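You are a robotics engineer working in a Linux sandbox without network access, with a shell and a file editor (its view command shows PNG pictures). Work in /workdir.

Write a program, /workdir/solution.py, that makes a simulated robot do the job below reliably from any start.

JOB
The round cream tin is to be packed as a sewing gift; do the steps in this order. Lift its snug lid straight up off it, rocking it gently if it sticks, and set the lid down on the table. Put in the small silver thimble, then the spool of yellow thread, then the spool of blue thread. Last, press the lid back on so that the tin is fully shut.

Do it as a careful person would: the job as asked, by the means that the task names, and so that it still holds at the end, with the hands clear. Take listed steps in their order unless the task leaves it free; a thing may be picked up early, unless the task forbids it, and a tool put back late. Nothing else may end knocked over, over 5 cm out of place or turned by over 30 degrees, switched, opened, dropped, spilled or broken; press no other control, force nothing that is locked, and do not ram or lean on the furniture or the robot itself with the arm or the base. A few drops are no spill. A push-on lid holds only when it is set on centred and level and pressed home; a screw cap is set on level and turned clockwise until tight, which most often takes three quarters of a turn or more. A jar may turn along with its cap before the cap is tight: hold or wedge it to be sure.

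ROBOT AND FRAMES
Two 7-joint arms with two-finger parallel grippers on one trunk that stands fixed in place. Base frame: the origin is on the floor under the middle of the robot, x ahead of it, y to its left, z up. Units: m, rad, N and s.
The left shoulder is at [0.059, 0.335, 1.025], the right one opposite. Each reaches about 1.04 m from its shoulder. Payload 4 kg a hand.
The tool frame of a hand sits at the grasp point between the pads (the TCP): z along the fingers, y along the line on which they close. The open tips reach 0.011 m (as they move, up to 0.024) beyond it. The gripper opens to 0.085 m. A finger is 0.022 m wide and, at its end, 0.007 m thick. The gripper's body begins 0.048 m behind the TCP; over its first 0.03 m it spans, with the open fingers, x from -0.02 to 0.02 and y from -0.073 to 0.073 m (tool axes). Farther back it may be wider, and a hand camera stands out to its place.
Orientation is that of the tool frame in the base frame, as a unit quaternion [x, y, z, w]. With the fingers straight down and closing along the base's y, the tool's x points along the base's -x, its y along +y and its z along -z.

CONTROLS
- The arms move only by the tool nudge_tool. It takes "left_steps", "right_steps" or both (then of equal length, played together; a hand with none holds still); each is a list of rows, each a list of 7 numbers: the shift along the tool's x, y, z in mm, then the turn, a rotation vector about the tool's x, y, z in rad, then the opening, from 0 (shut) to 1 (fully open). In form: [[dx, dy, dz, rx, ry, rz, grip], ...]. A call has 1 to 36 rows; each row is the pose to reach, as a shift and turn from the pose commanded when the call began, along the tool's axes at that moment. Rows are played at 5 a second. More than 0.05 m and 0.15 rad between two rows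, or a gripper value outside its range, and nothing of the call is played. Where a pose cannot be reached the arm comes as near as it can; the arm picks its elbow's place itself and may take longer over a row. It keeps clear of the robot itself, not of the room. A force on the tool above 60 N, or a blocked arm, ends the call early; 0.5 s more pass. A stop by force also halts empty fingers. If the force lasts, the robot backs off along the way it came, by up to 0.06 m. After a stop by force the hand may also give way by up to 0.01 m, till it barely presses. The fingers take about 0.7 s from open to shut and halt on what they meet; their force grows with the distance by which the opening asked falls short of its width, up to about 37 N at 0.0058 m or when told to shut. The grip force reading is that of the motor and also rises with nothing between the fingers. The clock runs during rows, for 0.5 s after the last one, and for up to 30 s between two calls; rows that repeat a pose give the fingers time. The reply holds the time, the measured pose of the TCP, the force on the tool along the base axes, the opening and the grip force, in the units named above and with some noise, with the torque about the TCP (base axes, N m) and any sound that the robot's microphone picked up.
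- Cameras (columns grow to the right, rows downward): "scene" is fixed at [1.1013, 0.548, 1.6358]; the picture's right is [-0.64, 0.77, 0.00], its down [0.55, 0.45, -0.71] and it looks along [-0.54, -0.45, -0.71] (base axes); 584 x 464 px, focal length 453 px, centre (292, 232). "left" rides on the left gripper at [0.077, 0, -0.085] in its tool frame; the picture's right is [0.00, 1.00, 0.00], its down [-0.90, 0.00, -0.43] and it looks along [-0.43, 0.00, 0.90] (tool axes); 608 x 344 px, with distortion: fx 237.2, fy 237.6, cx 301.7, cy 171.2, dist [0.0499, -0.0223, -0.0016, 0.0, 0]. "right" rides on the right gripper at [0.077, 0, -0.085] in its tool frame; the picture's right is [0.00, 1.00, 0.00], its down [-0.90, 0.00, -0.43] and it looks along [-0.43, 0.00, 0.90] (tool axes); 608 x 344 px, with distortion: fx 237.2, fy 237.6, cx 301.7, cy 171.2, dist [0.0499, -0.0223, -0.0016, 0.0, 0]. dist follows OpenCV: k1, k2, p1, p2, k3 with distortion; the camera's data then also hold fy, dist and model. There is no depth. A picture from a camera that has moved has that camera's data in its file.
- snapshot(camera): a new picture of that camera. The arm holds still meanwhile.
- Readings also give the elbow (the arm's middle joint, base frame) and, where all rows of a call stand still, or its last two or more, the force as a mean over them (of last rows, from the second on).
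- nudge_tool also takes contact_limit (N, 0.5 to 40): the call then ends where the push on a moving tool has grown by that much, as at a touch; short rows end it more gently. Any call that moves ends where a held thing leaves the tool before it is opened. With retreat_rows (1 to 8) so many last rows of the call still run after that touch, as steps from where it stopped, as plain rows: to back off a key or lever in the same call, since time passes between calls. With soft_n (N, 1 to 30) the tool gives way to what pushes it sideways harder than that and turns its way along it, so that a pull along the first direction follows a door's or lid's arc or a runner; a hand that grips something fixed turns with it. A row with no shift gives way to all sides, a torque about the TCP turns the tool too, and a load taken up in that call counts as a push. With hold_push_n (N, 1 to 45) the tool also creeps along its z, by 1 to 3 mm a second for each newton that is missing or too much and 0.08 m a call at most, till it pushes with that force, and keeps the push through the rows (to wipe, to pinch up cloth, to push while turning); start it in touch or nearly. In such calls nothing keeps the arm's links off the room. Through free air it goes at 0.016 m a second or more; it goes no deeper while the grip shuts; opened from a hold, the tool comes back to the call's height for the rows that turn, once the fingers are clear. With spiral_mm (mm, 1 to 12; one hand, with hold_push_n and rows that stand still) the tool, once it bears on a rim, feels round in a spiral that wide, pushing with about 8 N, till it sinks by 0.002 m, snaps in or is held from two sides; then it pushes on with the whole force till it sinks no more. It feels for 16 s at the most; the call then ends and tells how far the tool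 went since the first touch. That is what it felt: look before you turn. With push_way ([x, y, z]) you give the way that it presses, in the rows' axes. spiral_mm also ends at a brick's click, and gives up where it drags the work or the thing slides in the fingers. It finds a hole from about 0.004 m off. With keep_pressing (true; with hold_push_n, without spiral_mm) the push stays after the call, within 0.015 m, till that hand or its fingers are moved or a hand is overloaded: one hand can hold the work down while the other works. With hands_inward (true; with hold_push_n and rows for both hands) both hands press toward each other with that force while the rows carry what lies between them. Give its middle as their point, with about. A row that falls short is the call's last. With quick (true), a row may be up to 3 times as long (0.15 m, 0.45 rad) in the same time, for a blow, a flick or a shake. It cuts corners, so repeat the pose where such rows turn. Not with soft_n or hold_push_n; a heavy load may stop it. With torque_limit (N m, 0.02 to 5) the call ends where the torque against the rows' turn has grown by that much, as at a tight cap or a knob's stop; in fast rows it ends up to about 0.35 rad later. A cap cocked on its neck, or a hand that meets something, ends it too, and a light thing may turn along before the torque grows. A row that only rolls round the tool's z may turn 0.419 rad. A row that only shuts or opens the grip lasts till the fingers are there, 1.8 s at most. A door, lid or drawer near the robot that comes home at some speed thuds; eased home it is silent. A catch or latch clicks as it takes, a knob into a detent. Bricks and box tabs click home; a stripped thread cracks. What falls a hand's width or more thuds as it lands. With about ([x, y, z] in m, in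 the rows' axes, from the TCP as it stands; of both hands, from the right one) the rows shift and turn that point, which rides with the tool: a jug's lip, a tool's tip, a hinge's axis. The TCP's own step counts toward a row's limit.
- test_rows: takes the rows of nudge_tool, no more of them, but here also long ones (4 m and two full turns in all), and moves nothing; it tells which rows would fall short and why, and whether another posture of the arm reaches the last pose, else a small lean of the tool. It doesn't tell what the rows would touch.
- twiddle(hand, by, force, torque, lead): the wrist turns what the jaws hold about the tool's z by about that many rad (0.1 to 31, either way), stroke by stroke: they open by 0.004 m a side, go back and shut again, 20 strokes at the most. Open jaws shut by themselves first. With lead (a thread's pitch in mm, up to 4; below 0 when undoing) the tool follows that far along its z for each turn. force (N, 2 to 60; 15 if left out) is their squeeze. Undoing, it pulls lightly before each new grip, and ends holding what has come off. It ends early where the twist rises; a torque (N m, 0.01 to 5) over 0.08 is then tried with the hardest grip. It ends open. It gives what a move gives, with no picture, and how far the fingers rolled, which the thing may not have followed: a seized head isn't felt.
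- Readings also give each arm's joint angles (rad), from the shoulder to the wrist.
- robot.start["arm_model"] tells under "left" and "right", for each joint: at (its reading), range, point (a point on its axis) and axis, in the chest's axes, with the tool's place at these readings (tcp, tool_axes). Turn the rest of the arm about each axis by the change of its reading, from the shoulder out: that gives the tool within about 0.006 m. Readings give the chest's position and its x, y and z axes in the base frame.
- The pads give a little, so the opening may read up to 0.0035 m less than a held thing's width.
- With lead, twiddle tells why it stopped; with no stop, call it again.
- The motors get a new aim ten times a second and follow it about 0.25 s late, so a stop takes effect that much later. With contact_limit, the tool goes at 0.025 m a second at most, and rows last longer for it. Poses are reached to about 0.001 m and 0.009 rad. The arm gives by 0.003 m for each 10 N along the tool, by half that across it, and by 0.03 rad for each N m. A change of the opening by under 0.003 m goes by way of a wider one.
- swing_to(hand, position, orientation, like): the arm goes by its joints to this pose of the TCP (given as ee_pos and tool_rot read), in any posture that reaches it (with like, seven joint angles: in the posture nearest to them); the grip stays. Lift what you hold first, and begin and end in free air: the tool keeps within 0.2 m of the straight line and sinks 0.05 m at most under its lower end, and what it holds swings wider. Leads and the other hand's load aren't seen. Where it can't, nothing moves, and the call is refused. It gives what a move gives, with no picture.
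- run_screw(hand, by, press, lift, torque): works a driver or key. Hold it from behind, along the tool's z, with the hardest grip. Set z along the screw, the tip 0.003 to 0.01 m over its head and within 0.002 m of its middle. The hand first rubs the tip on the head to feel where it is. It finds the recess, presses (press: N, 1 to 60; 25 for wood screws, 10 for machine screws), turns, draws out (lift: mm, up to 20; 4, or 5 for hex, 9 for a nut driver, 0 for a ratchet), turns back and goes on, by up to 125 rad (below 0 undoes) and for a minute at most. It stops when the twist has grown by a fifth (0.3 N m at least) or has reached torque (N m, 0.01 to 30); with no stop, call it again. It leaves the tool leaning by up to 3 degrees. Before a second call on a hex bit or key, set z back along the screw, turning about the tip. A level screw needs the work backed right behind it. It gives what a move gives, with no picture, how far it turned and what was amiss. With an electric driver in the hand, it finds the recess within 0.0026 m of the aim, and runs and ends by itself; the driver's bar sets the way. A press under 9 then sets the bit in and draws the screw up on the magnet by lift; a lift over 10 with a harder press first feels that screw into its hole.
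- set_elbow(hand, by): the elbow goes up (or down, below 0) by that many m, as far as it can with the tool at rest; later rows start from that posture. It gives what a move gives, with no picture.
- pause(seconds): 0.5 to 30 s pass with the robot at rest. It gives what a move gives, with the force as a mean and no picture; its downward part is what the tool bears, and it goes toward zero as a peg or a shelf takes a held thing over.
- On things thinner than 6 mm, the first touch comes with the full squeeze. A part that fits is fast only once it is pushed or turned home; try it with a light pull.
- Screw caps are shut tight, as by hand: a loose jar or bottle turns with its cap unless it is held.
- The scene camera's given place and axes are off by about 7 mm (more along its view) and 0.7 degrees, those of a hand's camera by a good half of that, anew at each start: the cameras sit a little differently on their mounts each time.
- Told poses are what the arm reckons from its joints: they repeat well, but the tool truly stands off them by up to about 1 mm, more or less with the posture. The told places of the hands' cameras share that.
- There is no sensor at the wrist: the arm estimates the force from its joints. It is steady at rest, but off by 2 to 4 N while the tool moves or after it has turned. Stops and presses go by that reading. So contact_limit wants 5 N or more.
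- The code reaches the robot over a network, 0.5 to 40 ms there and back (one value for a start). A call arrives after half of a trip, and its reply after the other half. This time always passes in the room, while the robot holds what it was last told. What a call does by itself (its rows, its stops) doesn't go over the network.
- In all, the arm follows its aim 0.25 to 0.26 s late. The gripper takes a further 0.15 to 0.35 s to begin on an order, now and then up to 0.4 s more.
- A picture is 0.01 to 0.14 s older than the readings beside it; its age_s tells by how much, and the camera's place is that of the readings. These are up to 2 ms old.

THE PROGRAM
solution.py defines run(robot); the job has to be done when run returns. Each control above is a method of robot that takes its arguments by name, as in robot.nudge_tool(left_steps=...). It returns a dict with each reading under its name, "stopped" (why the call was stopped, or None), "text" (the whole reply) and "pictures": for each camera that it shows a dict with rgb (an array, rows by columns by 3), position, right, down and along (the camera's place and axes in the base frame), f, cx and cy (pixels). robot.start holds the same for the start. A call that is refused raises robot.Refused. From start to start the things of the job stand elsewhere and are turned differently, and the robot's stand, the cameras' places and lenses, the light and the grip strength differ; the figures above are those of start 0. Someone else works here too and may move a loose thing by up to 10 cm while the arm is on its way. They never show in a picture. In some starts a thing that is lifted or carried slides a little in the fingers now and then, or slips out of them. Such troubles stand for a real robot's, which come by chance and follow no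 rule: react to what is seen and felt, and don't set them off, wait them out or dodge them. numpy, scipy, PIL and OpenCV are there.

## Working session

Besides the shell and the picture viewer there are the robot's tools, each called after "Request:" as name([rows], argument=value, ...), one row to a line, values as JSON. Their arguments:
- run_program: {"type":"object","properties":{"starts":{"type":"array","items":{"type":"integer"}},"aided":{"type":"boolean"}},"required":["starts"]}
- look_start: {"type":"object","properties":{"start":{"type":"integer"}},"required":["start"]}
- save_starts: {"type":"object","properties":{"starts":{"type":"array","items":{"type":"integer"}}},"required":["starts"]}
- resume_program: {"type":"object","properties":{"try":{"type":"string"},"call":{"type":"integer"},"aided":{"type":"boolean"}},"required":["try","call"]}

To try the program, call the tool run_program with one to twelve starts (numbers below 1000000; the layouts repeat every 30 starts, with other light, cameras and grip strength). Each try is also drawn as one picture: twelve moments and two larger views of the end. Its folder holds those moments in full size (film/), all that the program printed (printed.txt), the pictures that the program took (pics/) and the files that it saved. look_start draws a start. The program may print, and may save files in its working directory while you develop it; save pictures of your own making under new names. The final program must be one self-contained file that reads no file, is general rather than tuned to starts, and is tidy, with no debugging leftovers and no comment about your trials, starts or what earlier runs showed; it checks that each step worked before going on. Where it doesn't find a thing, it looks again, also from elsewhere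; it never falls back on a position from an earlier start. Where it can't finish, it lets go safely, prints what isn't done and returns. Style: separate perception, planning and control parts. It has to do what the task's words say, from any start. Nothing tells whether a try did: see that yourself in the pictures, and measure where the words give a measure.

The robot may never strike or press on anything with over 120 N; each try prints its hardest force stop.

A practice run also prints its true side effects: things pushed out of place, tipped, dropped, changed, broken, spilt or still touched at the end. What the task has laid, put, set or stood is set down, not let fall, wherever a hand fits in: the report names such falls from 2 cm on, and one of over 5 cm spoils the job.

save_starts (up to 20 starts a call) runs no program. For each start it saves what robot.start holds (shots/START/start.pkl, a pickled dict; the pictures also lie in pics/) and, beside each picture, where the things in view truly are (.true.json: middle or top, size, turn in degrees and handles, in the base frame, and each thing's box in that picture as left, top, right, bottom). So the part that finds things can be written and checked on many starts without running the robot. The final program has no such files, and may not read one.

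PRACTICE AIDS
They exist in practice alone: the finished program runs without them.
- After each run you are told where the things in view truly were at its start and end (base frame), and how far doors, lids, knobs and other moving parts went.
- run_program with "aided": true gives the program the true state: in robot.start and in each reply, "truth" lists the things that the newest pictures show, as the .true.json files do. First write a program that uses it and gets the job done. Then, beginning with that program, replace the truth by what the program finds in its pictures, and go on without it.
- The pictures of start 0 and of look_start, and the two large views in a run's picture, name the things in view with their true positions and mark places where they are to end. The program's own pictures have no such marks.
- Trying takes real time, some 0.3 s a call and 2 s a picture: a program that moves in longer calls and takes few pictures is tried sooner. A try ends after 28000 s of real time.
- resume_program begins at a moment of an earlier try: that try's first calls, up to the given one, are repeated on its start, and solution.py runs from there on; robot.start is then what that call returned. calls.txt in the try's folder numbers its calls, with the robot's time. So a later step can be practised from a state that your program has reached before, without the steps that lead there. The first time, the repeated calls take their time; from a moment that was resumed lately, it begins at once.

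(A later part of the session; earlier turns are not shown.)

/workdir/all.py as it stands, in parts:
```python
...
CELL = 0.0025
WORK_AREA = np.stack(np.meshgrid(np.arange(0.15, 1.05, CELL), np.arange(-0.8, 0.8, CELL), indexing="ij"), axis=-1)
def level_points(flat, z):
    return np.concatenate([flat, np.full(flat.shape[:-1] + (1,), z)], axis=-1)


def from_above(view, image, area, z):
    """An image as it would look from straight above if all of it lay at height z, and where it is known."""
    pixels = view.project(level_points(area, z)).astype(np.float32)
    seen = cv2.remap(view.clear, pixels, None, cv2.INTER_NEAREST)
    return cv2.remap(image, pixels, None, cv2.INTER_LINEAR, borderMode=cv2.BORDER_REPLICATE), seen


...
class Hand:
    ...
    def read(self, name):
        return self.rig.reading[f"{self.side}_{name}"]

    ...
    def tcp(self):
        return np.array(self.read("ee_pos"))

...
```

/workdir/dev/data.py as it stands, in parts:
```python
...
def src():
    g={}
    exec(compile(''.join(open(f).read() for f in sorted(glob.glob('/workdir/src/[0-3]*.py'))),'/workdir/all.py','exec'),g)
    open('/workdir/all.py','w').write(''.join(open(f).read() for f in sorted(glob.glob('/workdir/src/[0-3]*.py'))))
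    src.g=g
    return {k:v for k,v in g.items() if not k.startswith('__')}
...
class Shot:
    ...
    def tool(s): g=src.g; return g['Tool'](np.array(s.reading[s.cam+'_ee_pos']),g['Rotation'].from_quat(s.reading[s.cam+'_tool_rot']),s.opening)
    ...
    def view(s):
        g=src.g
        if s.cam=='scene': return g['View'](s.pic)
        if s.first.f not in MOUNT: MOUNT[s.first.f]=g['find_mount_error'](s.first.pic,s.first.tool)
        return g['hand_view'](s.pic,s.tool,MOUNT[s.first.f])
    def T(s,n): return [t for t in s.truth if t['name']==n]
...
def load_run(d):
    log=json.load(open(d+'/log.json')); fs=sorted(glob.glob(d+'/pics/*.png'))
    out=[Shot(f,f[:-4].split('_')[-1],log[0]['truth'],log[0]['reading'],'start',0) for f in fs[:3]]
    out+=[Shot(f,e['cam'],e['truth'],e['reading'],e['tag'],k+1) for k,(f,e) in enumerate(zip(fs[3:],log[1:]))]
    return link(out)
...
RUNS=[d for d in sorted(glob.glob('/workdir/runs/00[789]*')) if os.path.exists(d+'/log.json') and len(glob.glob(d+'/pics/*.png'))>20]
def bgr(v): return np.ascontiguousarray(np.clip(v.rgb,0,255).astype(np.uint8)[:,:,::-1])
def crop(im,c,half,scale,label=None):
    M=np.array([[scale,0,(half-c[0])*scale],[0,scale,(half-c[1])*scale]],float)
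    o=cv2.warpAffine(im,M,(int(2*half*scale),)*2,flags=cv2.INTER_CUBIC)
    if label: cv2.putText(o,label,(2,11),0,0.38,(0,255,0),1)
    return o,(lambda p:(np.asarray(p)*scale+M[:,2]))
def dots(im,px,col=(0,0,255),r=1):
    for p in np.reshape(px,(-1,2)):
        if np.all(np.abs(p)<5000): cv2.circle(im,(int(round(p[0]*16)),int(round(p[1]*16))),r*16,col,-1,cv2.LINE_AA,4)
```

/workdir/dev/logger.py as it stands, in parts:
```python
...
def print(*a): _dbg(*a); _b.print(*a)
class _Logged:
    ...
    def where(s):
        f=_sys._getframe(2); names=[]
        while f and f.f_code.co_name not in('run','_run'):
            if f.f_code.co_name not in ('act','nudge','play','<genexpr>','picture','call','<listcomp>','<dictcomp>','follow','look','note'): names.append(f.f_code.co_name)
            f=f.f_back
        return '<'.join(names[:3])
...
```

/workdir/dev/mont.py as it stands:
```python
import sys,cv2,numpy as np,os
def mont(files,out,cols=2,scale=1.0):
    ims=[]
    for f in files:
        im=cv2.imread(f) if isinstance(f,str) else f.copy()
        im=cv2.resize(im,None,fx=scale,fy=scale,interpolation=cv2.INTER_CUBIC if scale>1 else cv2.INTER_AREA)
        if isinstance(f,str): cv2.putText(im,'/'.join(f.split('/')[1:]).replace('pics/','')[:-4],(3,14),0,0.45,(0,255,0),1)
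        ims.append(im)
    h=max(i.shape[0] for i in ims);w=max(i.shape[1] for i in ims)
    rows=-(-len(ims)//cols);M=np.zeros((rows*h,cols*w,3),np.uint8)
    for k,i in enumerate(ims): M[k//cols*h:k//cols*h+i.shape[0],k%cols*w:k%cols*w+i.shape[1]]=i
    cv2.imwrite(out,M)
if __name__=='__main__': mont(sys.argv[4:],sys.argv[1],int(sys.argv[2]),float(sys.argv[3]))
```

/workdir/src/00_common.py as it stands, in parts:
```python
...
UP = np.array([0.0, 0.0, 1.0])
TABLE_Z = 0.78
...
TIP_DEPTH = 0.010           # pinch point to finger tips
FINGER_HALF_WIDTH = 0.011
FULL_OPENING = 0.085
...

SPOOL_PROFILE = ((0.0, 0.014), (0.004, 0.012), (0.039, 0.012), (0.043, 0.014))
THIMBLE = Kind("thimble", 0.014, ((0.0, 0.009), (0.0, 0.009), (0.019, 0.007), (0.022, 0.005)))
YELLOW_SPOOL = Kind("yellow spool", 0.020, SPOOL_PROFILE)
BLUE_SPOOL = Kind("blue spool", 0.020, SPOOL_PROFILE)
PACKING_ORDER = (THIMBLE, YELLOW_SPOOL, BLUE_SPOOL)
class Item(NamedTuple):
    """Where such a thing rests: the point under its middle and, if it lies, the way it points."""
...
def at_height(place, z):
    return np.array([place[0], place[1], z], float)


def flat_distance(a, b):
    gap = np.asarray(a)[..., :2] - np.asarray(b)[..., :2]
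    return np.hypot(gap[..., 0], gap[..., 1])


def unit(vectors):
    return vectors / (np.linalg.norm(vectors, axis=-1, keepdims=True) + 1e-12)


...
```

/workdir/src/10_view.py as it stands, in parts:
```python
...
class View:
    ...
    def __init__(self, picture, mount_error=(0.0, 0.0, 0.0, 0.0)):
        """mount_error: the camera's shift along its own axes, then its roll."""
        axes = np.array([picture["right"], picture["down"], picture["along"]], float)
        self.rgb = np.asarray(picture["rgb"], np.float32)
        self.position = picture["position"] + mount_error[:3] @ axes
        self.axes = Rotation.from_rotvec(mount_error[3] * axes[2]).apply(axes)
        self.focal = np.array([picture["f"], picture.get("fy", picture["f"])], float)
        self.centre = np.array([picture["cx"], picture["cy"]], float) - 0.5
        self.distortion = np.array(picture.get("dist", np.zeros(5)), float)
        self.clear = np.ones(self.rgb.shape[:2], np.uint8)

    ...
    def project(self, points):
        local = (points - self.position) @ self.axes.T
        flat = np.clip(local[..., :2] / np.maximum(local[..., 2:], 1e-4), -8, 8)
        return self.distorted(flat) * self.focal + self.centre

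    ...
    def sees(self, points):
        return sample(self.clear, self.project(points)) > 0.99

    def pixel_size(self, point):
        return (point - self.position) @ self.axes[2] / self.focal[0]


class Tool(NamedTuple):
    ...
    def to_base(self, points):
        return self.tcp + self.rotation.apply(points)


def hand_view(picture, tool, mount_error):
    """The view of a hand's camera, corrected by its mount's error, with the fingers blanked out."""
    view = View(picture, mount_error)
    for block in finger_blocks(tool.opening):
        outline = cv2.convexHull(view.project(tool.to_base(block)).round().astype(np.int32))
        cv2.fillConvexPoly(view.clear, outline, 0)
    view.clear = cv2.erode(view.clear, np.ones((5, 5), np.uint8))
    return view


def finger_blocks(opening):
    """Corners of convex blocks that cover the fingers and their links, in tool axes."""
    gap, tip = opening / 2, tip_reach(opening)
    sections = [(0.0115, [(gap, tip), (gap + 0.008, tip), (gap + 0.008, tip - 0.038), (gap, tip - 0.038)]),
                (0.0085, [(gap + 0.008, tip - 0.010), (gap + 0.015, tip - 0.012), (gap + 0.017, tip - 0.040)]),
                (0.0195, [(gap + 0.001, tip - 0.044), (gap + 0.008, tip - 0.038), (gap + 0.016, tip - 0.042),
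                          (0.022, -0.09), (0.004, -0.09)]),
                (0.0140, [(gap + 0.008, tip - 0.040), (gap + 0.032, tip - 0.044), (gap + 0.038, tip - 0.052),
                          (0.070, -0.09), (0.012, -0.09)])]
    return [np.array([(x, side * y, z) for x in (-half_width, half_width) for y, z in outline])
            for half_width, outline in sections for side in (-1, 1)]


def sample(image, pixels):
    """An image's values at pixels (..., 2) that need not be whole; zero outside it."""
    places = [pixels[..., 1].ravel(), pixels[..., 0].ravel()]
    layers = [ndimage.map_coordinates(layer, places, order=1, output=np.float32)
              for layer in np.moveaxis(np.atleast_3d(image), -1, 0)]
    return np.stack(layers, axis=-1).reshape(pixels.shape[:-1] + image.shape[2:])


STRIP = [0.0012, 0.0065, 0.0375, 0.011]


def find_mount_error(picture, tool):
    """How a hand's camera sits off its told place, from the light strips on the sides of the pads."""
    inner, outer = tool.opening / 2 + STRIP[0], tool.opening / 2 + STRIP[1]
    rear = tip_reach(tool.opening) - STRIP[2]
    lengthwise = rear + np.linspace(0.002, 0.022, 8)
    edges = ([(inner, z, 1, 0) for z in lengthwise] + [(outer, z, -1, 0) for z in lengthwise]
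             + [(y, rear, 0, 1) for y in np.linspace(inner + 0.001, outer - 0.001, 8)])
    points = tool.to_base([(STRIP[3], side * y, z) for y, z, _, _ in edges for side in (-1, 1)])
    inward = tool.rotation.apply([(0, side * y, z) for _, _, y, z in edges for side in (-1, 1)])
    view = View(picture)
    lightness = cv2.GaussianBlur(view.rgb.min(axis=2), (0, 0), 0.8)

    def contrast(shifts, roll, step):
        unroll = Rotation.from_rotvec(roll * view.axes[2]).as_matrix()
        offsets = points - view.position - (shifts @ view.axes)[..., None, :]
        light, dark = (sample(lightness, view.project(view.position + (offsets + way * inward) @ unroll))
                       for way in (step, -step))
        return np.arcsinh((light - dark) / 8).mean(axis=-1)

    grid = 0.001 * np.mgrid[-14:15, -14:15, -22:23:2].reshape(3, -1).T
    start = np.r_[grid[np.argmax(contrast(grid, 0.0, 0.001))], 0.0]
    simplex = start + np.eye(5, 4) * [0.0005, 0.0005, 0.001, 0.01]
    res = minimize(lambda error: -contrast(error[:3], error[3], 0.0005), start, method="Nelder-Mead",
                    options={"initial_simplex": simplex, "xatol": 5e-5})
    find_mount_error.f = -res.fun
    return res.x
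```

View /workdir/v/a.png

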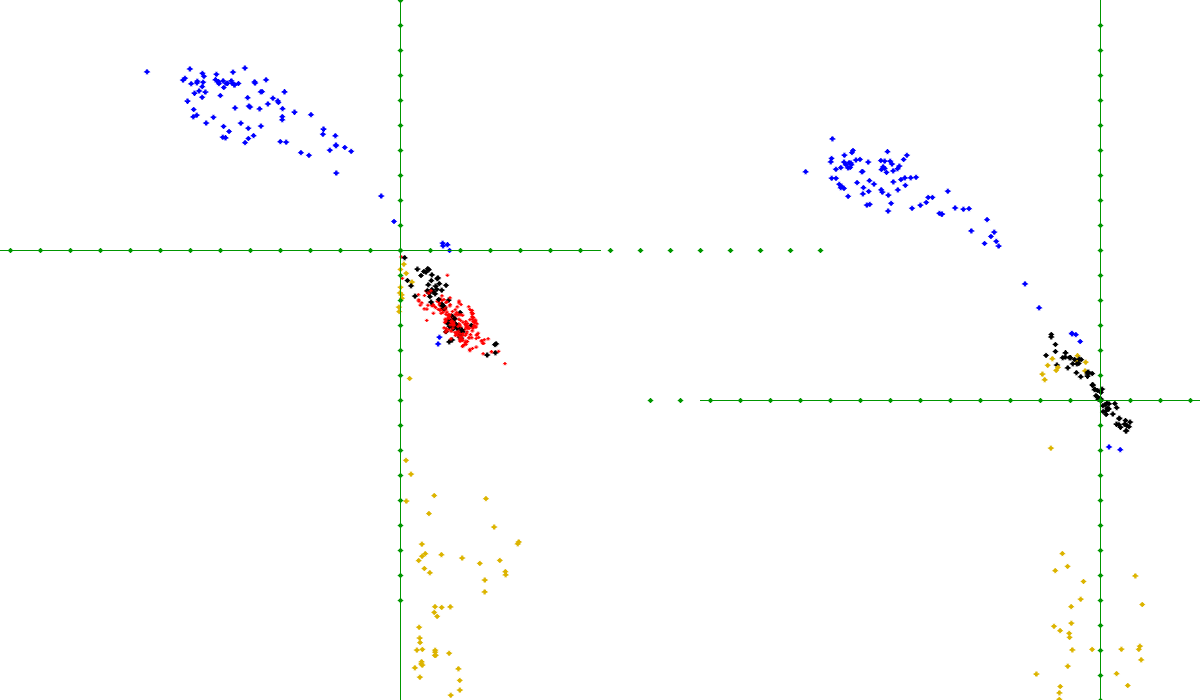

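```bash
cd /workdir; python - <<'E'
s=open('src/10_view.py').read()
a=s.index('def sample'); b=s.index('STRIP = ')
s=s[:a]+'''def sample(image, pixels):
    """An image's values at pixels (..., 2) that need not be whole; zero outside it."""
    count = pixels.size // 2
    table = np.resize(np.asarray(pixels, np.float32), (count // 256 + 1, 256, 2))
    values = cv2.remap(image, table, None, cv2.INTER_LINEAR)
    return values.reshape((-1,) + image.shape[2:])[:count].reshape(pixels.shape[:-1] + image.shape[2:])


'''+s[b:]
s=s.replace("self.clear = np.ones(self.rgb.shape[:2], np.uint8)","self.clear = np.ones(self.rgb.shape[:2], np.float32)")
s=s.replace('''    def pixel_size''','''    def blank(self, corners):
        """Ignore the part of the picture that a convex body covers."""
        outline = cv2.convexHull(self.project(corners).round().astype(np.int32))
        cv2.fillConvexPoly(self.clear, outline, 0)
        cv2.polylines(self.clear, [outline], True, 0, 4)

    def pixel_size''')
s=s.replace('''        outline = cv2.convexHull(view.project(tool.to_base(block)).round().astype(np.int32))
        cv2.fillConvexPoly(view.clear, outline, 0)
    view.clear = cv2.erode(view.clear, np.ones((5, 5), np.uint8))
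''','''        view.blank(tool.to_base(block))
''')
s=s.replace("STRIP = [0.0012, 0.0065, 0.0375, 0.011]\n\n\n","").replace("STRIP[0]","0.0012").replace("STRIP[1]","0.0065").replace("STRIP[2]","0.0375").replace("STRIP[3]","FINGER_HALF_WIDTH")
s=s.replace("res = minimize","return minimize").replace('''5e-5})
    find_mount_error.f = -res.fun
    return res.x''','5e-5}).x')
a=s.index("    sections = ["); b=s.index("    return [np.array([(x, side")
s=s[:a]+'''    sections = [(0.011, [(gap, tip - 0.002), (gap + 0.007, tip - 0.002), (gap + 0.007, tip - 0.038), (gap, tip - 0.038)]),
                (0.008, [(gap + 0.007, tip - 0.006), (gap + 0.013, tip - 0.008), (gap + 0.016, tip - 0.018),
                         (gap + 0.016, tip - 0.045), (gap + 0.002, tip - 0.045)]),
                (0.014, [(gap + 0.002, tip - 0.044), (gap + 0.006, tip - 0.037), (gap + 0.016, tip - 0.041),
                         (0.024, -0.09), (0.002, -0.09)]),
                (0.013, [(gap + 0.008, tip - 0.044), (gap + 0.028, tip - 0.046), (gap + 0.035, tip - 0.052),
                         (0.072, -0.09), (0.012, -0.09)]),
                (0.020, [(0.0, -0.073), (0.06, -0.073), (0.06, -0.09), (0.0, -0.09)])]
'''+s[b:]
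open('src/10_view.py','w').write(s)
E
cat > src/12_items.py <<'E'


# =============================================================================
# Perception: thimble and spools
# =============================================================================

def ramp(values, low, high):
    return np.clip((values - low) / (high - low), 0, 1)


def edge_field(view):
    """Per pixel, an edge's strength (0 to 1) times the cosine and sine of twice its angle."""
    image = cv2.GaussianBlur(np.sqrt(view.rgb + 10), (0, 0), 0.6)
    gx, gy = (cv2.Scharr(image, -1, *order, scale=1 / 32) for order in ((1, 0), (0, 1)))
    square = (gx * gx + gy * gy).sum(axis=2)
    field = np.dstack([(gy * gy - gx * gx).sum(axis=2), -(2 * gx * gy).sum(axis=2)])
    return field * (view.clear / (square + 0.35 * np.sqrt(square) + 0.02))[..., None]


def body_colour(view, kind):
    """Per pixel, from 0 to 1: how much it looks like the body of such an item and unlike its surroundings."""
    smooth = cv2.GaussianBlur(view.rgb, (0, 0), 0.7)
    around = cv2.medianBlur(view.rgb.astype(np.uint8), 61).astype(np.float32)
    if kind == BLUE_SPOOL:
        red, green, blue = cv2.split(np.log(smooth + 12))
        return ramp(np.minimum(blue - red, 3 * (green - red)), 0.3, 0.8) * view.clear
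    red, green, blue = cv2.split(np.log(smooth + 12) - np.log(around + 12))
    own_red, own_green, own_blue = cv2.split(np.log(smooth + 12))
    if kind == YELLOW_SPOOL:
        yellow = np.minimum(2.5 * green - blue - 1.5 * red, own_green - own_blue - 1.2 * np.abs(own_red - own_green))
        return ramp(yellow, 0.08, 0.35) * view.clear
    plain = 1 - ramp(np.maximum(own_blue - own_red, np.abs(2.5 * own_green - own_blue - 1.5 * own_red)), 0.2, 0.35)
    return plain * (0.7 * ramp(blue - red, 0.03, 0.22) + 0.3 * ramp(np.abs(green), 0.1, 0.4)) * view.clear


class ItemMatcher:
    """Tells how well an item at given places and turns agrees with a view."""

    def __init__(self, view, kind):
        self.view, self.kind = view, kind
        self.edges = edge_field(view)
        self.colour = body_colour(view, kind)

    def parts(self, middles, axes):
        profile = np.array(self.kind.profile) - [self.kind.length / 2, 0]
        eye = self.view.position - middles
        facing = (eye * axes).sum(axis=1, keepdims=True)
        sideways = np.linalg.norm(eye - facing * axes, axis=1, keepdims=True)
        front = unit(eye - facing * axes)
        frames = np.stack([front, np.cross(axes, front), axes], axis=1)
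        _, far, near, face = np.where(facing[..., None] > 0, profile, profile[::-1]).swapaxes(0, 1)[:, :, None]

        def marks(rings, angles):
            """The pixels of places on the surface, and which of them the near face does not hide."""
            height, radius, angles = np.broadcast_arrays(rings[..., 0], rings[..., 1], np.radians(angles))
            x, y = radius * np.cos(angles), radius * np.sin(angles)
            share = (face[..., 0] - height) / (facing - height)
            shown = (share <= 0) | (np.hypot(x + share * (sideways - x), y - share * y) > face[..., 1])
            return self.view.project(middles[:, None] + np.stack([x, y, height], axis=-1) @ frames), shown

        def between(*shares):
            return far + np.array(shares)[:, None] * (near - far)

        lines = [marks(face, np.arange(0, 361, 22.5)), marks(far, np.arange(-80, 81, 20))]
        lines += [marks(between(0, 0.2, 0.4, 0.6, 0.8, 1), angle) for angle in (-88, 88)]
        steps = np.concatenate([np.diff(pixels, axis=1) for pixels, _ in lines], axis=1)
        spots = np.concatenate([pixels[:, :-1] for pixels, _ in lines], axis=1) + steps / 2
        lengths = np.concatenate([shown[:, 1:] for _, shown in lines], axis=1) * np.linalg.norm(steps, axis=2)
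        angles = 2 * np.arctan2(steps[..., 1], steps[..., 0])
        field = sample(self.edges, spots)
        outline = np.average(field[..., 0] * np.cos(angles) + field[..., 1] * np.sin(angles), 1, lengths)

        pixels, shown = marks(between(*np.repeat([0.15, 0.4, 0.65, 0.85], 4)), [-55, -18, 18, 55] * 4)
        if self.kind == THIMBLE:
            more, also = marks(face * [1, 0.7], np.arange(0, 360, 45))
            pixels, shown = np.concatenate([pixels, more], axis=1), np.concatenate([shown, also], axis=1)
        inside = (sample(self.colour, pixels) * shown).sum(axis=1) / (shown.sum(axis=1) + 1)
        pixels, _ = marks(between(-0.3, -0.3, 0, 0, 0.5, 0.5, 1, 1, 1.3, 1.3) + [0, 0.005],
                          [-25, 25, -80, 80, -90, 90, -100, 100, -155, 155])
        return outline, inside - sample(self.colour, pixels).mean(axis=1)

    def stances(self, places, z):
        """Middles and axes for rows of (x, y) if upright, or (x, y, heading) if lying."""
        if places.shape[1] == 2:
            return level_points(places, z + self.kind.length / 2), np.tile(UP, (len(places), 1))
        axes = np.c_[np.cos(places[:, 2]), np.sin(places[:, 2]), np.zeros(len(places))]
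        return level_points(places[:, :2], z + self.kind.radius), axes

    def score(self, places, z):
        outline, colour = self.parts(*self.stances(places, z))
        return outline + 0.5 * colour

    def polish(self, place, z):
        """Climb from a rough place to the best match nearby."""
        moves = np.array(np.meshgrid(*[[0, -1, 1, -2, 2]] * len(place))).reshape(len(place), -1).T * [1, 1, 80][:len(place)]
        for step in (0.0012, 0.0006, 0.0003):
            scores = self.score(place + step * moves, z)
            place = place + step * moves[np.argmax(scores)]
        return Sighting(Item(self.kind, at_height(place, z), *place[2:]), scores.max())

    def search(self, area, z, lying=True):
        """The best matches among the cells of an area, the best first."""
        cells = area.reshape(-1, 2)
        likeness = sample(cv2.blur(cv2.dilate(self.colour, np.ones((5, 5))), (5, 5)),
                          self.view.project(level_points(cells, z + self.kind.radius)))
        sightings = []
        for _ in range(8):
            if not len(cells) or likeness.max() < 0.2:
                break
            seed = cells[np.argmax(likeness)]
            likeness[flat_distance(cells, seed) < 0.022] = 0
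            reach = self.kind.radius + 0.006
            nearby = seed + np.mgrid[-reach:reach:0.0015, -reach:reach:0.0015].reshape(2, -1).T
            turned = np.r_[seed, 0] + np.mgrid[-reach:reach:0.003, -reach:reach:0.003, 0:6.2:np.pi / 8].reshape(3, -1).T
            for places in (nearby, turned)[:1 + lying]:
                sightings.append(self.polish(places[np.argmax(self.score(places, z))], z))
        return sorted(sightings, key=lambda sighting: -sighting.score)


class Sighting(NamedTuple):
    item: Item
    score: float


def drum(centre, radius, heights):
    angles = np.linspace(0, 2 * np.pi, 48, endpoint=False)
    ring = centre[:2] + radius * np.c_[np.cos(angles), np.sin(angles)]
    return np.concatenate([level_points(ring, z) for z in heights])
E
cat > dev/t_items.py <<'E'
import sys,time; sys.path.insert(0,'dev')
from data import *
globals().update(src())
from multiprocessing import Pool
cv2.setNumThreads(1)
def one(d):
    sh=load_run(d); out=[]
    T0=sh[0].T('thimble')+sh[0].T('thread spool')[:2]; tin=np.array(sh[0].T('button tin')[0]['centre']); lid=None
    for s in sh:
        if s.T('lid'): lid=at_height(s.T('lid')[0]['centre'],s.T('lid')[0]['foot_top_z'][0])
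        v=None
        for j,(kind,t0) in enumerate(zip(PACKING_ORDER,T0)):
            if j not in KINDS: continue
            t=[t for t in s.truth if t['centre']==t0['centre']]
            if j==1: t+=[t for t in s.T('thread spool') if t['tilt']>45]
            if not t: continue
            t=t[0]; c=np.array(t['centre'])
            near=s.cam!='scene' and flat_distance(s.tool.tcp,c)<0.015 and s.tool.tcp[2]<0.95
            if s.k>3 and not near and t['tilt']<45: continue
            if near and s.opening<0.03: continue
            if v is None:
                v=s.view; v.blank(drum(tin,.1,(.78,.866)))
                if lid is not None: v.blank(drum(lid,.1,(lid[2],lid[2]+.018)))
            if not v.sees(drum(c,kind.radius,t['foot_top_z'])).mean()>0.8: continue
            m=ItemMatcher(v,kind); t1=time.time(); r=m.search(WORK_AREA,TABLE_Z,lying=s.k>3); t1=time.time()-t1
            tol=0.04 if s.cam=='scene' else 0.012
            ok=lambda x:flat_distance(x.item.foot,c)<tol and (x.item.heading is None)==(t['tilt']<45)
            good=[x for x in r if ok(x)]; bad=[x for x in r if not ok(x)]
            typ='lying' if t['tilt']>45 else 'scene' if s.cam=='scene' else 'start' if s.k==0 else 'survey' if s.k<=3 else 'hover' if s.tool.tcp[2]>0.9 else 'pre' if s.tool.tcp[2]>0.825 else 'at'
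            out.append(dict(f=s.f,name=s.name,j=j,typ=typ,good=good[0].score if good else 0,err=1000*flat_distance(good[0].item.foot,c) if good else 99,bad=bad[0].score if bad else 0,
              badpx=v.project(bad[0].item.foot+.01*UP) if bad else None,badd=flat_distance(bad[0].item.foot,c) if bad else 0,px=v.project(c),t=t1))
    return out
KINDS=[int(c) for c in sys.argv[1]]
R={d.split('start')[1]:d for d in RUNS}
if __name__=='__main__':
    out=sum(Pool(2).map(one,list(R.values()),1),[]); pickle.dump(out,open('/tmp/items.pkl','wb'))
    for j in KINDS:
        for typ in('scene','start','survey','hover','pre','at','lying'):
            o=[x for x in out if x['j']==j and x['typ']==typ]
            if not o: continue
            g,b,e=[np.array([x[k] for x in o]) for k in('good','bad','err')]
            print(j,typ,len(o),'good %.2f %.2f %.2f'%(g.min(),np.percentile(g,15),np.median(g)),'bad %.2f %.2f'%(np.median(b),b.max()),'wrong',(b>g).sum(),'err %.1f %.1f'%(np.median(e),e.max()),'t %.1f'%np.mean([x['t'] for x in o]))
E
export OMP_NUM_THREADS=1 OPENBLAS_NUM_THREADS=1; time python dev/t_items.py 012
```

```text
0 scene 28 good 0.00 0.00 0.00 bad 0.39 0.70 wrong 28 err 99.0 99.0 t 0.1
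0 start 21 good 0.00 0.00 0.00 bad 0.58 0.72 wrong 20 err 99.0 99.0 t 0.1
0 survey 14 good 0.00 0.00 0.00 bad 0.56 0.66 wrong 11 err 99.0 99.0 t 0.1
0 hover 14 good 0.71 0.73 0.77 bad 0.62 0.86 wrong 1 err 1.1 1.4 t 0.3
0 pre 13 good 0.88 0.90 0.92 bad 0.60 0.75 wrong 0 err 0.7 1.5 t 0.3
0 at 13 good 0.62 0.63 0.72 bad 0.59 0.76 wrong 2 err 0.8 1.9 t 0.3
1 scene 26 good 0.72 0.82 0.90 bad 0.25 0.32 wrong 0 err 11.3 28.6 t 0.1
1 start 25 good 0.57 0.75 1.00 bad 0.22 0.32 wrong 0 err 3.5 6.6 t 0.1
1 survey 13 good 0.71 0.94 1.00 bad 0.19 0.32 wrong 0 err 1.9 2.9 t 0.1
1 hover 14 good 0.65 0.87 0.99 bad 0.48 0.51 wrong 0 err 1.0 2.0 t 0.2
1 pre 12 good 0.69 0.90 0.97 bad 0.48 0.70 wrong 1 err 1.1 2.6 t 0.2
1 at 11 good 0.68 0.82 0.94 bad 0.57 0.66 wrong 0 err 0.7 3.4 t 0.2
1 lying 40 good 0.74 0.94 1.05 bad 0.57 0.65 wrong 0 err 2.7 16.2 t 0.3
2 scene 28 good 0.00 0.72 0.84 bad 0.00 0.39 wrong 0 err 12.7 99.0 t 0.0
2 start 23 good 0.75 0.89 0.97 bad 0.00 1.07 wrong 1 err 4.1 11.6 t 0.1
2 survey 14 good 0.82 0.85 0.93 bad 0.00 0.41 wrong 0 err 2.4 4.1 t 0.1
2 hover 14 good 0.89 0.94 0.98 bad 0.44 0.50 wrong 0 err 1.3 2.0 t 0.1
2 pre 13 good 0.90 0.96 0.99 bad 0.46 0.52 wrong 0 err 1.9 3.1 t 0.1
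2 at 13 good 0.89 0.93 1.00 bad 0.55 0.61 wrong 0 err 3.0 3.6 t 0.2
real	0m41.553s
user	1m10.704s
sys	0m1.570s
```

```bash
cd /workdir; cat > /tmp/t.py <<'E'
import sys,time; sys.path.insert(0,'dev')
from data import *
globals().update(src())
out=pickle.load(open('/tmp/items.pkl','rb')); ims=[]
for j in range(3):
  for x in [x for x in out if x['j']==j and x['typ']=='at'][1:12:3]:
    sh=load_run(os.path.dirname(os.path.dirname(x['f']))); s=[s for s in sh if s.f==x['f']][0]; v=s.view
    c=np.array((sh[0].T('thimble')+sh[0].T('thread spool')[:2])[j]['centre']); k=PACKING_ORDER[j]
    h=(0.018 if j==0 else 0.032)/v.pixel_size(c); o,f=crop(bgr(v),v.project(c),h,150.001/h,s.name)
    for z,r in k.profile: dots(o,f(v.project(drum(c,r,[.78+z]))),(0,0,255),1)
    ims.append(o)
mont(ims,'v/a.png',4,1)
E
time python /tmp/t.py
```

```text
real	0m2.692s
user	0m2.307s
sys	0m0.395s
```

View /workdir/v/a.png

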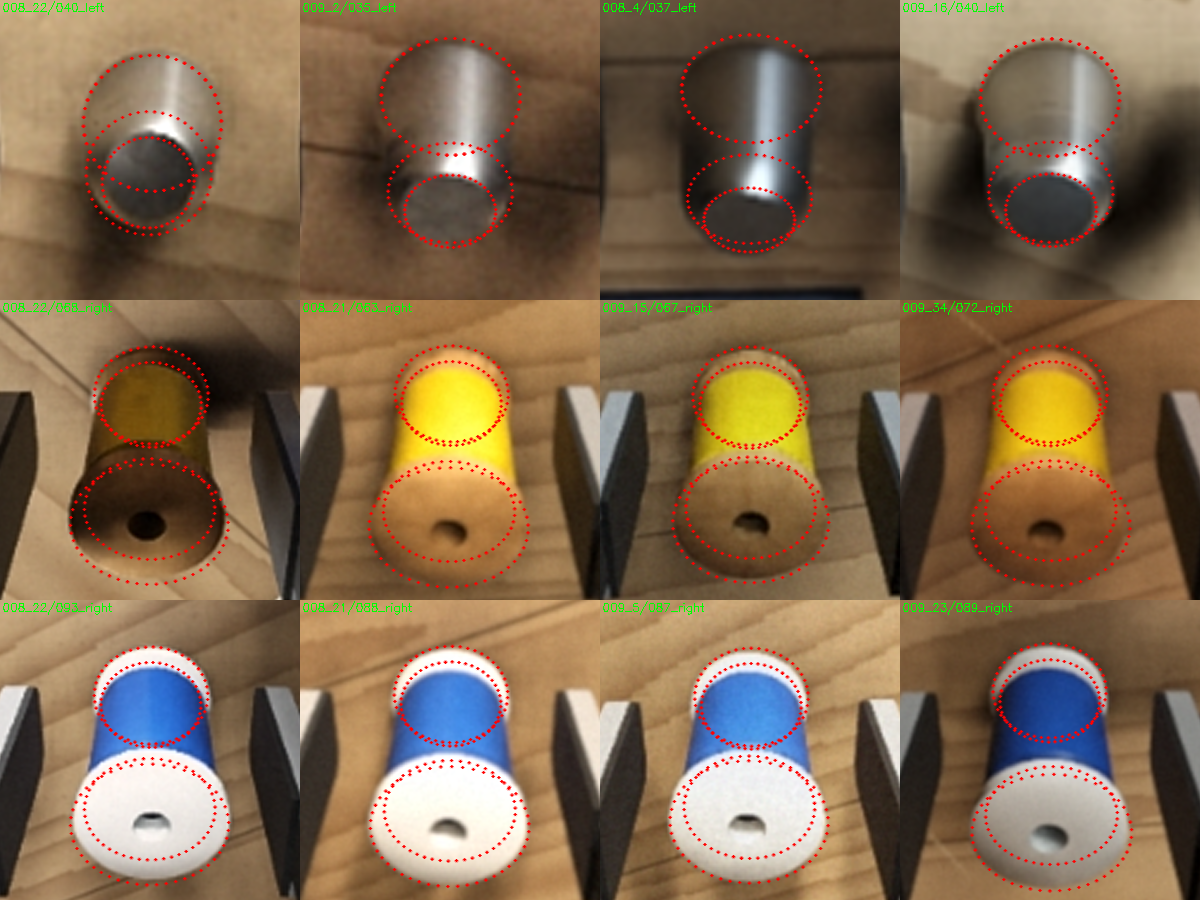

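```bash
cd /workdir; python - <<'E'
s=open('src/00_common.py').read()
s=s.replace("((0.0, 0.014), (0.004, 0.012), (0.039, 0.012), (0.043, 0.014))","((0.0, 0.014), (0.005, 0.0115), (0.038, 0.0115), (0.042, 0.014))")
open('src/00_common.py','w').write(s)
s=open('src/12_items.py').read()
s=s.replace('''[:, :, None]

        def marks''','''[:, :, None]
        lip = np.where(face[..., 1:] > near[..., 1:], near * [1, 0] + face * [0, 1], face)

        def marks''')
s=s.replace("share = (face[..., 0] - height)","share = (lip[..., 0] - height)")
s=s.replace("lines = [marks(face, np.arange(0, 361, 22.5)), marks(far, np.arange(-80, 81, 20))]","half_turn = np.linspace(-90, 90, 9)\n        lines = [marks(face, half_turn + 180), marks(lip, half_turn), marks(far, 0.9 * half_turn)]")
open('src/12_items.py','w').write(s)
E
cat > /tmp/t.py <<'E'
import sys,time; sys.path.insert(0,'dev')
from data import *
globals().update(src())
ims=[]
for d,k in (('008_start21',1),('009_start23',1),('009_start5',3),('008_start4',1)):
    s=[s for s in load_run('runs/'+d) if s.k==k][0]; v=s.view
    ims+=[bgr(v),cv2.cvtColor((255*body_colour(v,THIMBLE)).astype(np.uint8),cv2.COLOR_GRAY2BGR)]
mont([i[-344:] for i in ims],'v/a.png',2,1)
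E
time python /tmp/t.py
```

```text
real	0m1.202s
user	0m1.205s
sys	0m0.167s
```

View /workdir/v/a.png

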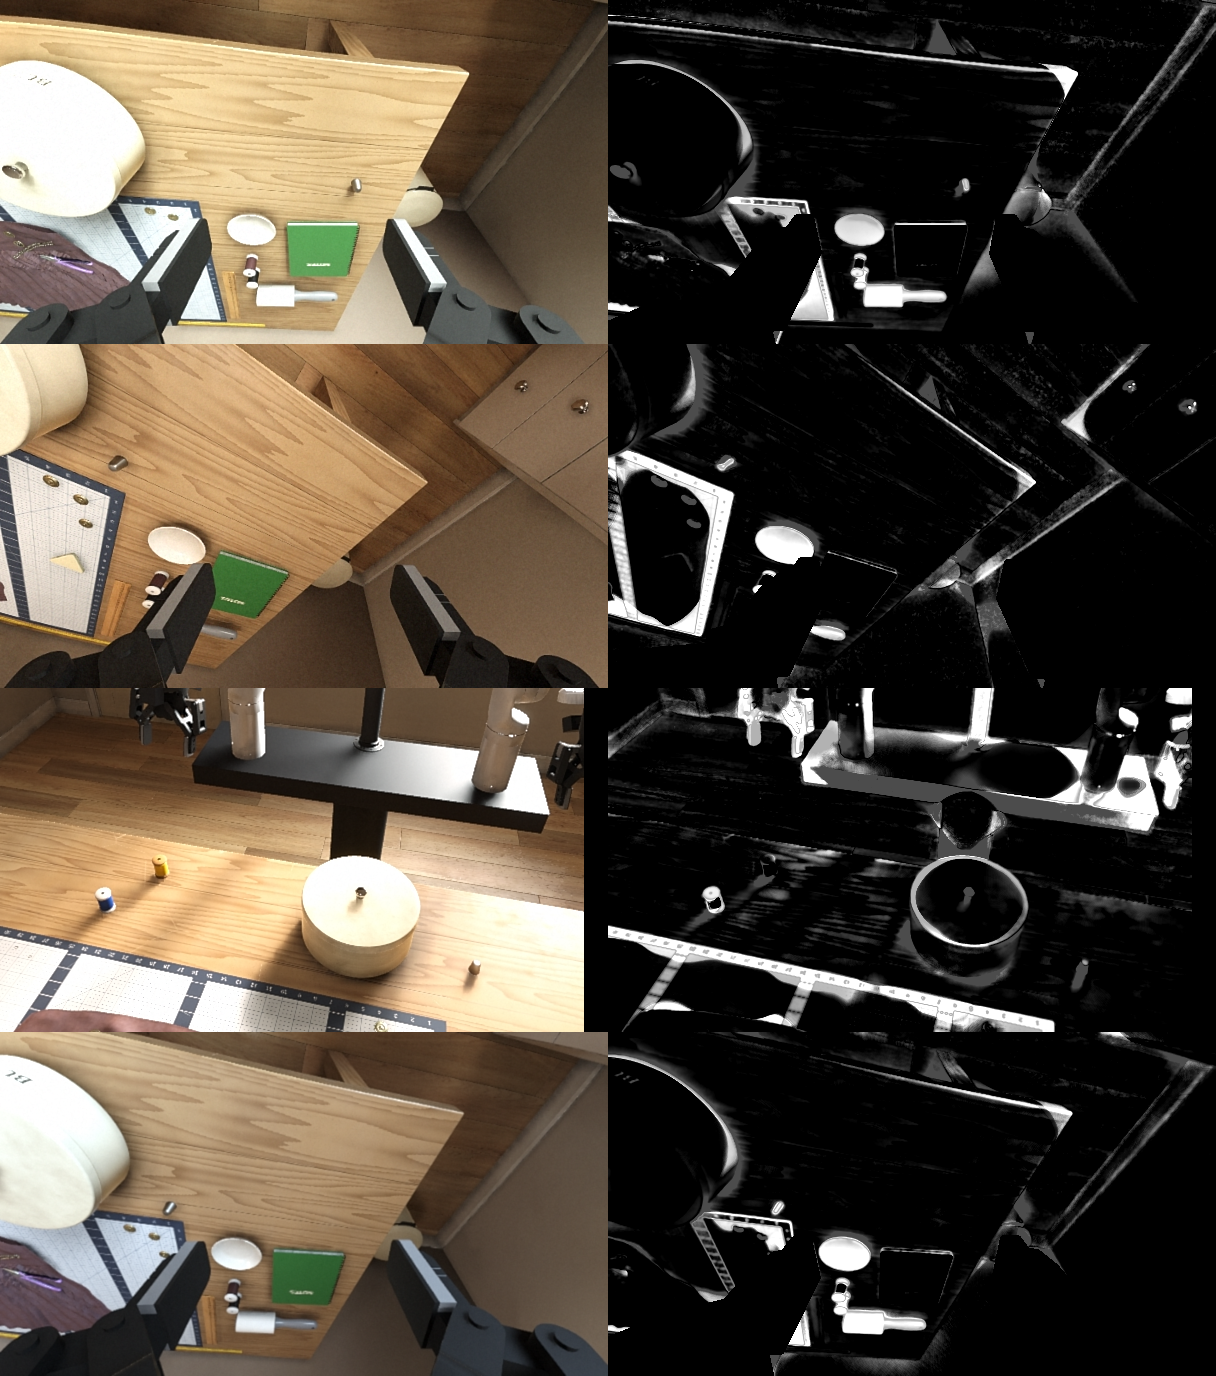

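```bash
cd /workdir; python - <<'E'
s=open('src/12_items.py').read()
a=s.index("        cells = area.reshape(-1, 2)"); b=s.index("            reach = self.kind.radius + 0.006")
s=s[:a]+'''        colour, seen = from_above(self.view, cv2.blur(self.colour, (3, 3)), area, z + self.kind.radius)
        colour = cv2.GaussianBlur(colour * seen, (0, 0), 0.003 / CELL)
        span = int((self.kind.length + 0.002) / CELL)
        ring = cv2.circle(np.zeros((2 * span + 1,) * 2, np.uint8), (span, span), span, 1)
        alone = colour - 0.4 * cv2.dilate(colour, ring) - cv2.filter2D(colour, -1, 1.5 * ring / ring.sum())
        alone = (alone * cv2.blur(seen, (span, span)) ** 2).ravel()
        cells = area.reshape(-1, 2)
        sightings = []
        for _ in range(10):
            if alone.max() < 0.05:
                break
            seed = cells[np.argmax(alone)]
            alone[flat_distance(cells, seed) < 0.022] = 0
'''+s[b:]
s=s.replace("        return outline, inside - sample(self.colour, pixels).mean(axis=1)","        outside = sample(self.colour, pixels) + 0.3 * (1 - sample(self.view.clear, pixels))\n        return outline, inside - 1.5 * outside.mean(axis=1)")
open('src/12_items.py','w').write(s)
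E
export OMP_NUM_THREADS=1 OPENBLAS_NUM_THREADS=1; time python dev/t_items.py 012
cat > dev/show_bad.py <<'E'
import sys; sys.path.insert(0,'dev')
from data import *
out=pickle.load(open('/tmp/items.pkl','rb')); ims=[]
for x in sorted([x for x in out if x['typ'] in sys.argv[1].split(',')],key=lambda x:x['good']-x['bad'])[:20]:
    im=cv2.imread(x['f'])
    for p,l in((x['px'],'%s %.2f'%(x['name'][4:11],x['good'])),(x['badpx'],'%d bad %.2f %dcm'%(x['j'],x['bad'],100*x['badd']))):
        ims.append(crop(im,p if p is not None else (-99,-99),30,2,l)[0])
mont(ims,'v/a.png',10,1)
E
python dev/show_bad.py start,survey,hover,pre
```

```text
0 scene 28 good 0.00 0.00 0.74 bad 0.56 0.68 wrong 9 err 18.6 99.0 t 0.1
0 start 21 good 0.00 0.52 0.62 bad 0.49 0.68 wrong 5 err 3.6 99.0 t 0.1
0 survey 14 good 0.61 0.63 0.69 bad 0.54 0.64 wrong 0 err 1.7 4.1 t 0.1
0 hover 14 good 0.70 0.71 0.75 bad 0.59 0.78 wrong 1 err 1.2 1.7 t 0.4
0 pre 13 good 0.87 0.90 0.92 bad 0.57 0.67 wrong 0 err 0.6 1.5 t 0.4
0 at 13 good 0.59 0.61 0.71 bad 0.55 0.70 wrong 0 err 0.8 1.9 t 0.3
1 scene 26 good 0.72 0.77 0.86 bad 0.24 0.35 wrong 0 err 11.6 27.1 t 0.1
1 start 25 good 0.56 0.80 0.97 bad 0.24 0.38 wrong 0 err 2.6 6.6 t 0.1
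1 survey 13 good 0.72 0.91 0.99 bad 0.19 0.31 wrong 0 err 2.7 4.5 t 0.1
1 hover 14 good 0.60 0.88 0.98 bad 0.48 0.52 wrong 0 err 1.2 2.4 t 0.1
1 pre 12 good 0.59 0.93 1.02 bad 0.47 0.56 wrong 0 err 1.0 2.8 t 0.1
1 at 11 good 0.60 0.88 1.01 bad 0.55 0.68 wrong 0 err 1.1 2.0 t 0.1
1 lying 40 good 0.66 0.91 1.08 bad 0.52 0.61 wrong 0 err 1.5 15.6 t 0.3
2 scene 28 good 0.00 0.80 0.90 bad 0.00 0.48 wrong 0 err 12.6 99.0 t 0.1
2 start 23 good 0.82 0.97 1.06 bad 0.17 0.52 wrong 0 err 2.9 10.9 t 0.1
2 survey 14 good 0.90 0.97 1.04 bad 0.22 0.31 wrong 0 err 2.0 4.8 t 0.1
2 hover 14 good 1.01 1.05 1.12 bad 0.44 0.48 wrong 0 err 0.9 1.6 t 0.2
2 pre 13 good 1.06 1.15 1.18 bad 0.45 0.46 wrong 0 err 0.7 1.4 t 0.1
2 at 13 good 1.06 1.17 1.21 bad 0.50 0.64 wrong 0 err 1.0 1.7 t 0.1
real	0m42.844s
user	1m16.264s
sys	0m1.429s
```

View /workdir/v/a.png

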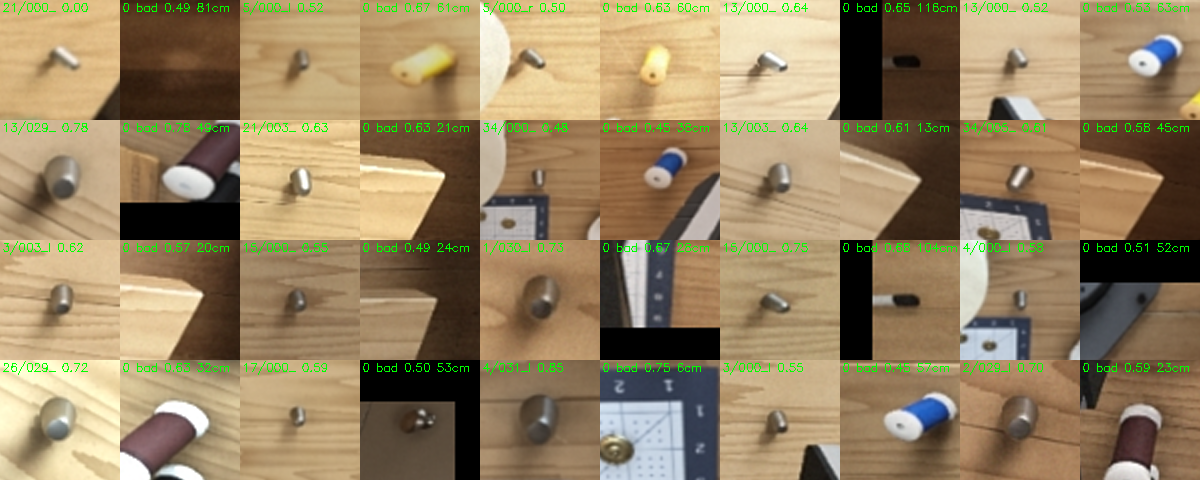

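```bash
cd /workdir; python - <<'E'
s=open('src/12_items.py').read()
a=s.index("        pixels, _ = marks(between(-0.3"); b=s.index("    def stances")
s=s[:a]+'''        halo = np.concatenate([marks(between(-0.1) + [0, 0.005], half_turn)[0],
                               marks(between(0.35, 0.35, 0.7, 0.7) + [0, 0.005], [-90, 90] * 2)[0],
                               marks(between(1.2) + [0, 0.006], half_turn + 180)[0]], axis=1)
        outside = sample(self.colour, halo).mean(axis=1)
        unrest = np.linalg.norm(sample(self.tone, halo).std(axis=1), axis=1)
        return outline, inside - outside, np.minimum(unrest, 0.2)

'''+s[b:]
s=s.replace('''        outline, colour = self.parts(*self.stances(places, z))
        return outline + 0.5 * colour''','''        outline, colour, unrest = self.parts(*self.stances(places, z))
        return outline + 0.5 * colour - (1.2 * unrest if self.kind == THIMBLE else 0)''')
s=s.replace('''        self.colour = body_colour(view, kind)
''','''        self.colour = body_colour(view, kind)
        red, green, blue = cv2.split(np.log(cv2.GaussianBlur(view.rgb, (0, 0), 1.0) + 25))
        self.tone = np.dstack([blue - red, 2 * green - blue - red, 0.2 * green])
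''')
s=s.replace("    return plain * (0.7 * ramp(blue - red, 0.03, 0.22) + 0.3 * ramp(np.abs(green), 0.1, 0.4)) * view.clear","    grey = ramp(blue - red, 0.02, 0.2) * (1 - 0.5 * ramp(green, 0.0, 0.25))\n    return plain * (0.7 * grey + 0.4 * ramp(-green, 0.08, 0.35)) * view.clear")
open('src/12_items.py','w').write(s)
E
export OMP_NUM_THREADS=1 OPENBLAS_NUM_THREADS=1; time python dev/t_items.py 0; python dev/show_bad.py start,survey,hover,pre,scene
```

```text
0 scene 28 good 0.00 0.60 0.68 bad 0.39 0.69 wrong 4 err 14.2 99.0 t 0.2
0 start 21 good 0.00 0.50 0.63 bad 0.35 0.68 wrong 3 err 3.8 99.0 t 0.2
0 survey 14 good 0.00 0.61 0.68 bad 0.31 0.43 wrong 1 err 1.9 99.0 t 0.2
0 hover 14 good 0.70 0.71 0.75 bad 0.56 0.63 wrong 0 err 1.1 1.7 t 0.4
0 pre 13 good 0.85 0.87 0.90 bad 0.54 0.63 wrong 0 err 0.7 1.6 t 0.5
0 at 13 good 0.45 0.51 0.61 bad 0.41 0.52 wrong 0 err 0.9 2.0 t 0.4
real	0m20.015s
user	0m36.231s
sys	0m1.585s
```

View /workdir/v/a.png

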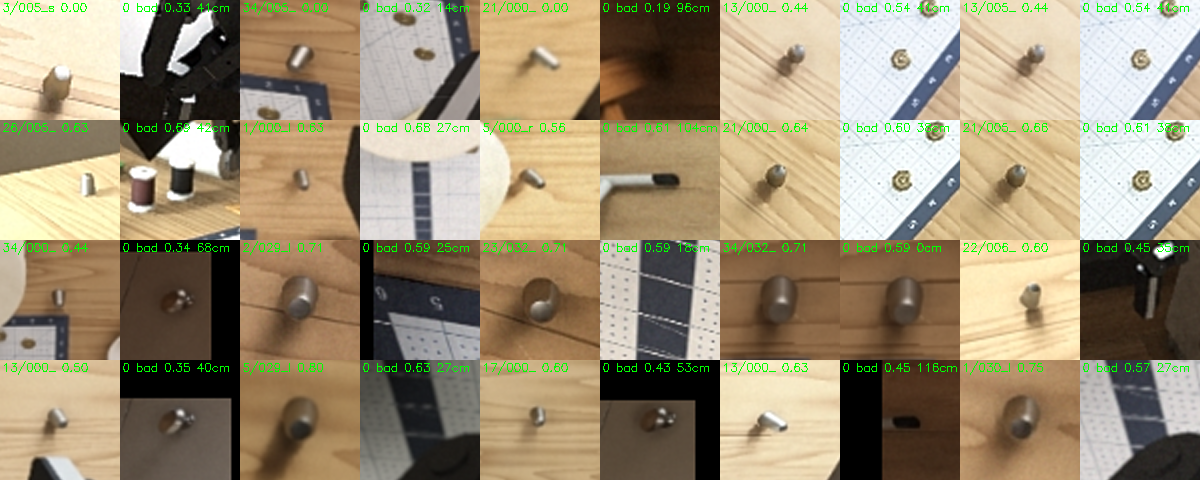

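```bash
cd /workdir; python - <<'E'
s=open('src/12_items.py').read()
s=s.replace("    return plain * (0.7 * grey + 0.4 * ramp(-green, 0.08, 0.35)) * view.clear","    dark = ramp(-green, 0.08, 0.35) * ramp(blue - red, -0.35, -0.15)\n    return plain * (0.7 * grey + 0.4 * dark) * view.clear")
s=s.replace("np.maximum(own_blue - own_red, np.abs(2.5","np.maximum(1.5 * (own_blue - own_red), np.abs(2.5")
s=s.replace("span = int((self.kind.length + 0.002) / CELL)","span = int(0.95 * self.kind.length / CELL)")
s=s.replace("alone = colour - 0.4 * cv2.dilate(colour, ring) - cv2.filter2D(colour, -1, 1.5 * ring / ring.sum())","alone = colour / (0.1 + 0.3 * cv2.dilate(colour, ring) + cv2.filter2D(colour, -1, ring / ring.sum()))")
s=s.replace("range(10):\n            if alone.max() < 0.05:","range(20):\n            if alone.max() < 0.6:")
s=s.replace("        return outline, inside - outside, np.minimum(unrest, 0.2)","        unrest += 0.3 * np.linalg.norm(sample(self.edges, halo), axis=2).mean(axis=1) - 0.05\n        return outline, inside - outside, np.minimum(unrest, 0.2)")
open('src/12_items.py','w').write(s)
E
export OMP_NUM_THREADS=1 OPENBLAS_NUM_THREADS=1; time python dev/t_items.py 0
cat > /tmp/t.py <<'E'
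import sys,time; sys.path.insert(0,'dev')
from data import *
globals().update(src())
ims=[]
for d in ('008_start22','009_start26','009_start5','009_start16','008_start4'):
    for s in load_run('runs/'+d)[3:6]:
        v=s.view; o,seen=from_above(v,v.rgb,WORK_AREA,TABLE_Z); ims.append(np.ascontiguousarray((o*seen[...,None]).astype(np.uint8)[:,:,::-1]))
mont(ims,'v/a.png',3,0.62)
E
python /tmp/t.py
```

```text
0 scene 28 good 0.00 0.41 0.61 bad 0.33 0.62 wrong 5 err 14.4 99.0 t 0.3
0 start 21 good 0.35 0.44 0.59 bad 0.33 0.51 wrong 0 err 3.7 7.7 t 0.3
0 survey 14 good 0.44 0.51 0.59 bad 0.25 0.36 wrong 0 err 1.7 4.6 t 0.3
0 hover 14 good 0.61 0.62 0.66 bad 0.48 0.61 wrong 0 err 1.2 1.7 t 0.9
0 pre 13 good 0.80 0.81 0.83 bad 0.50 0.59 wrong 0 err 0.6 1.5 t 0.8
0 at 13 good 0.45 0.47 0.54 bad 0.38 0.46 wrong 0 err 0.9 2.0 t 0.6
real	0m30.551s
user	0m56.998s
sys	0m1.506s
```

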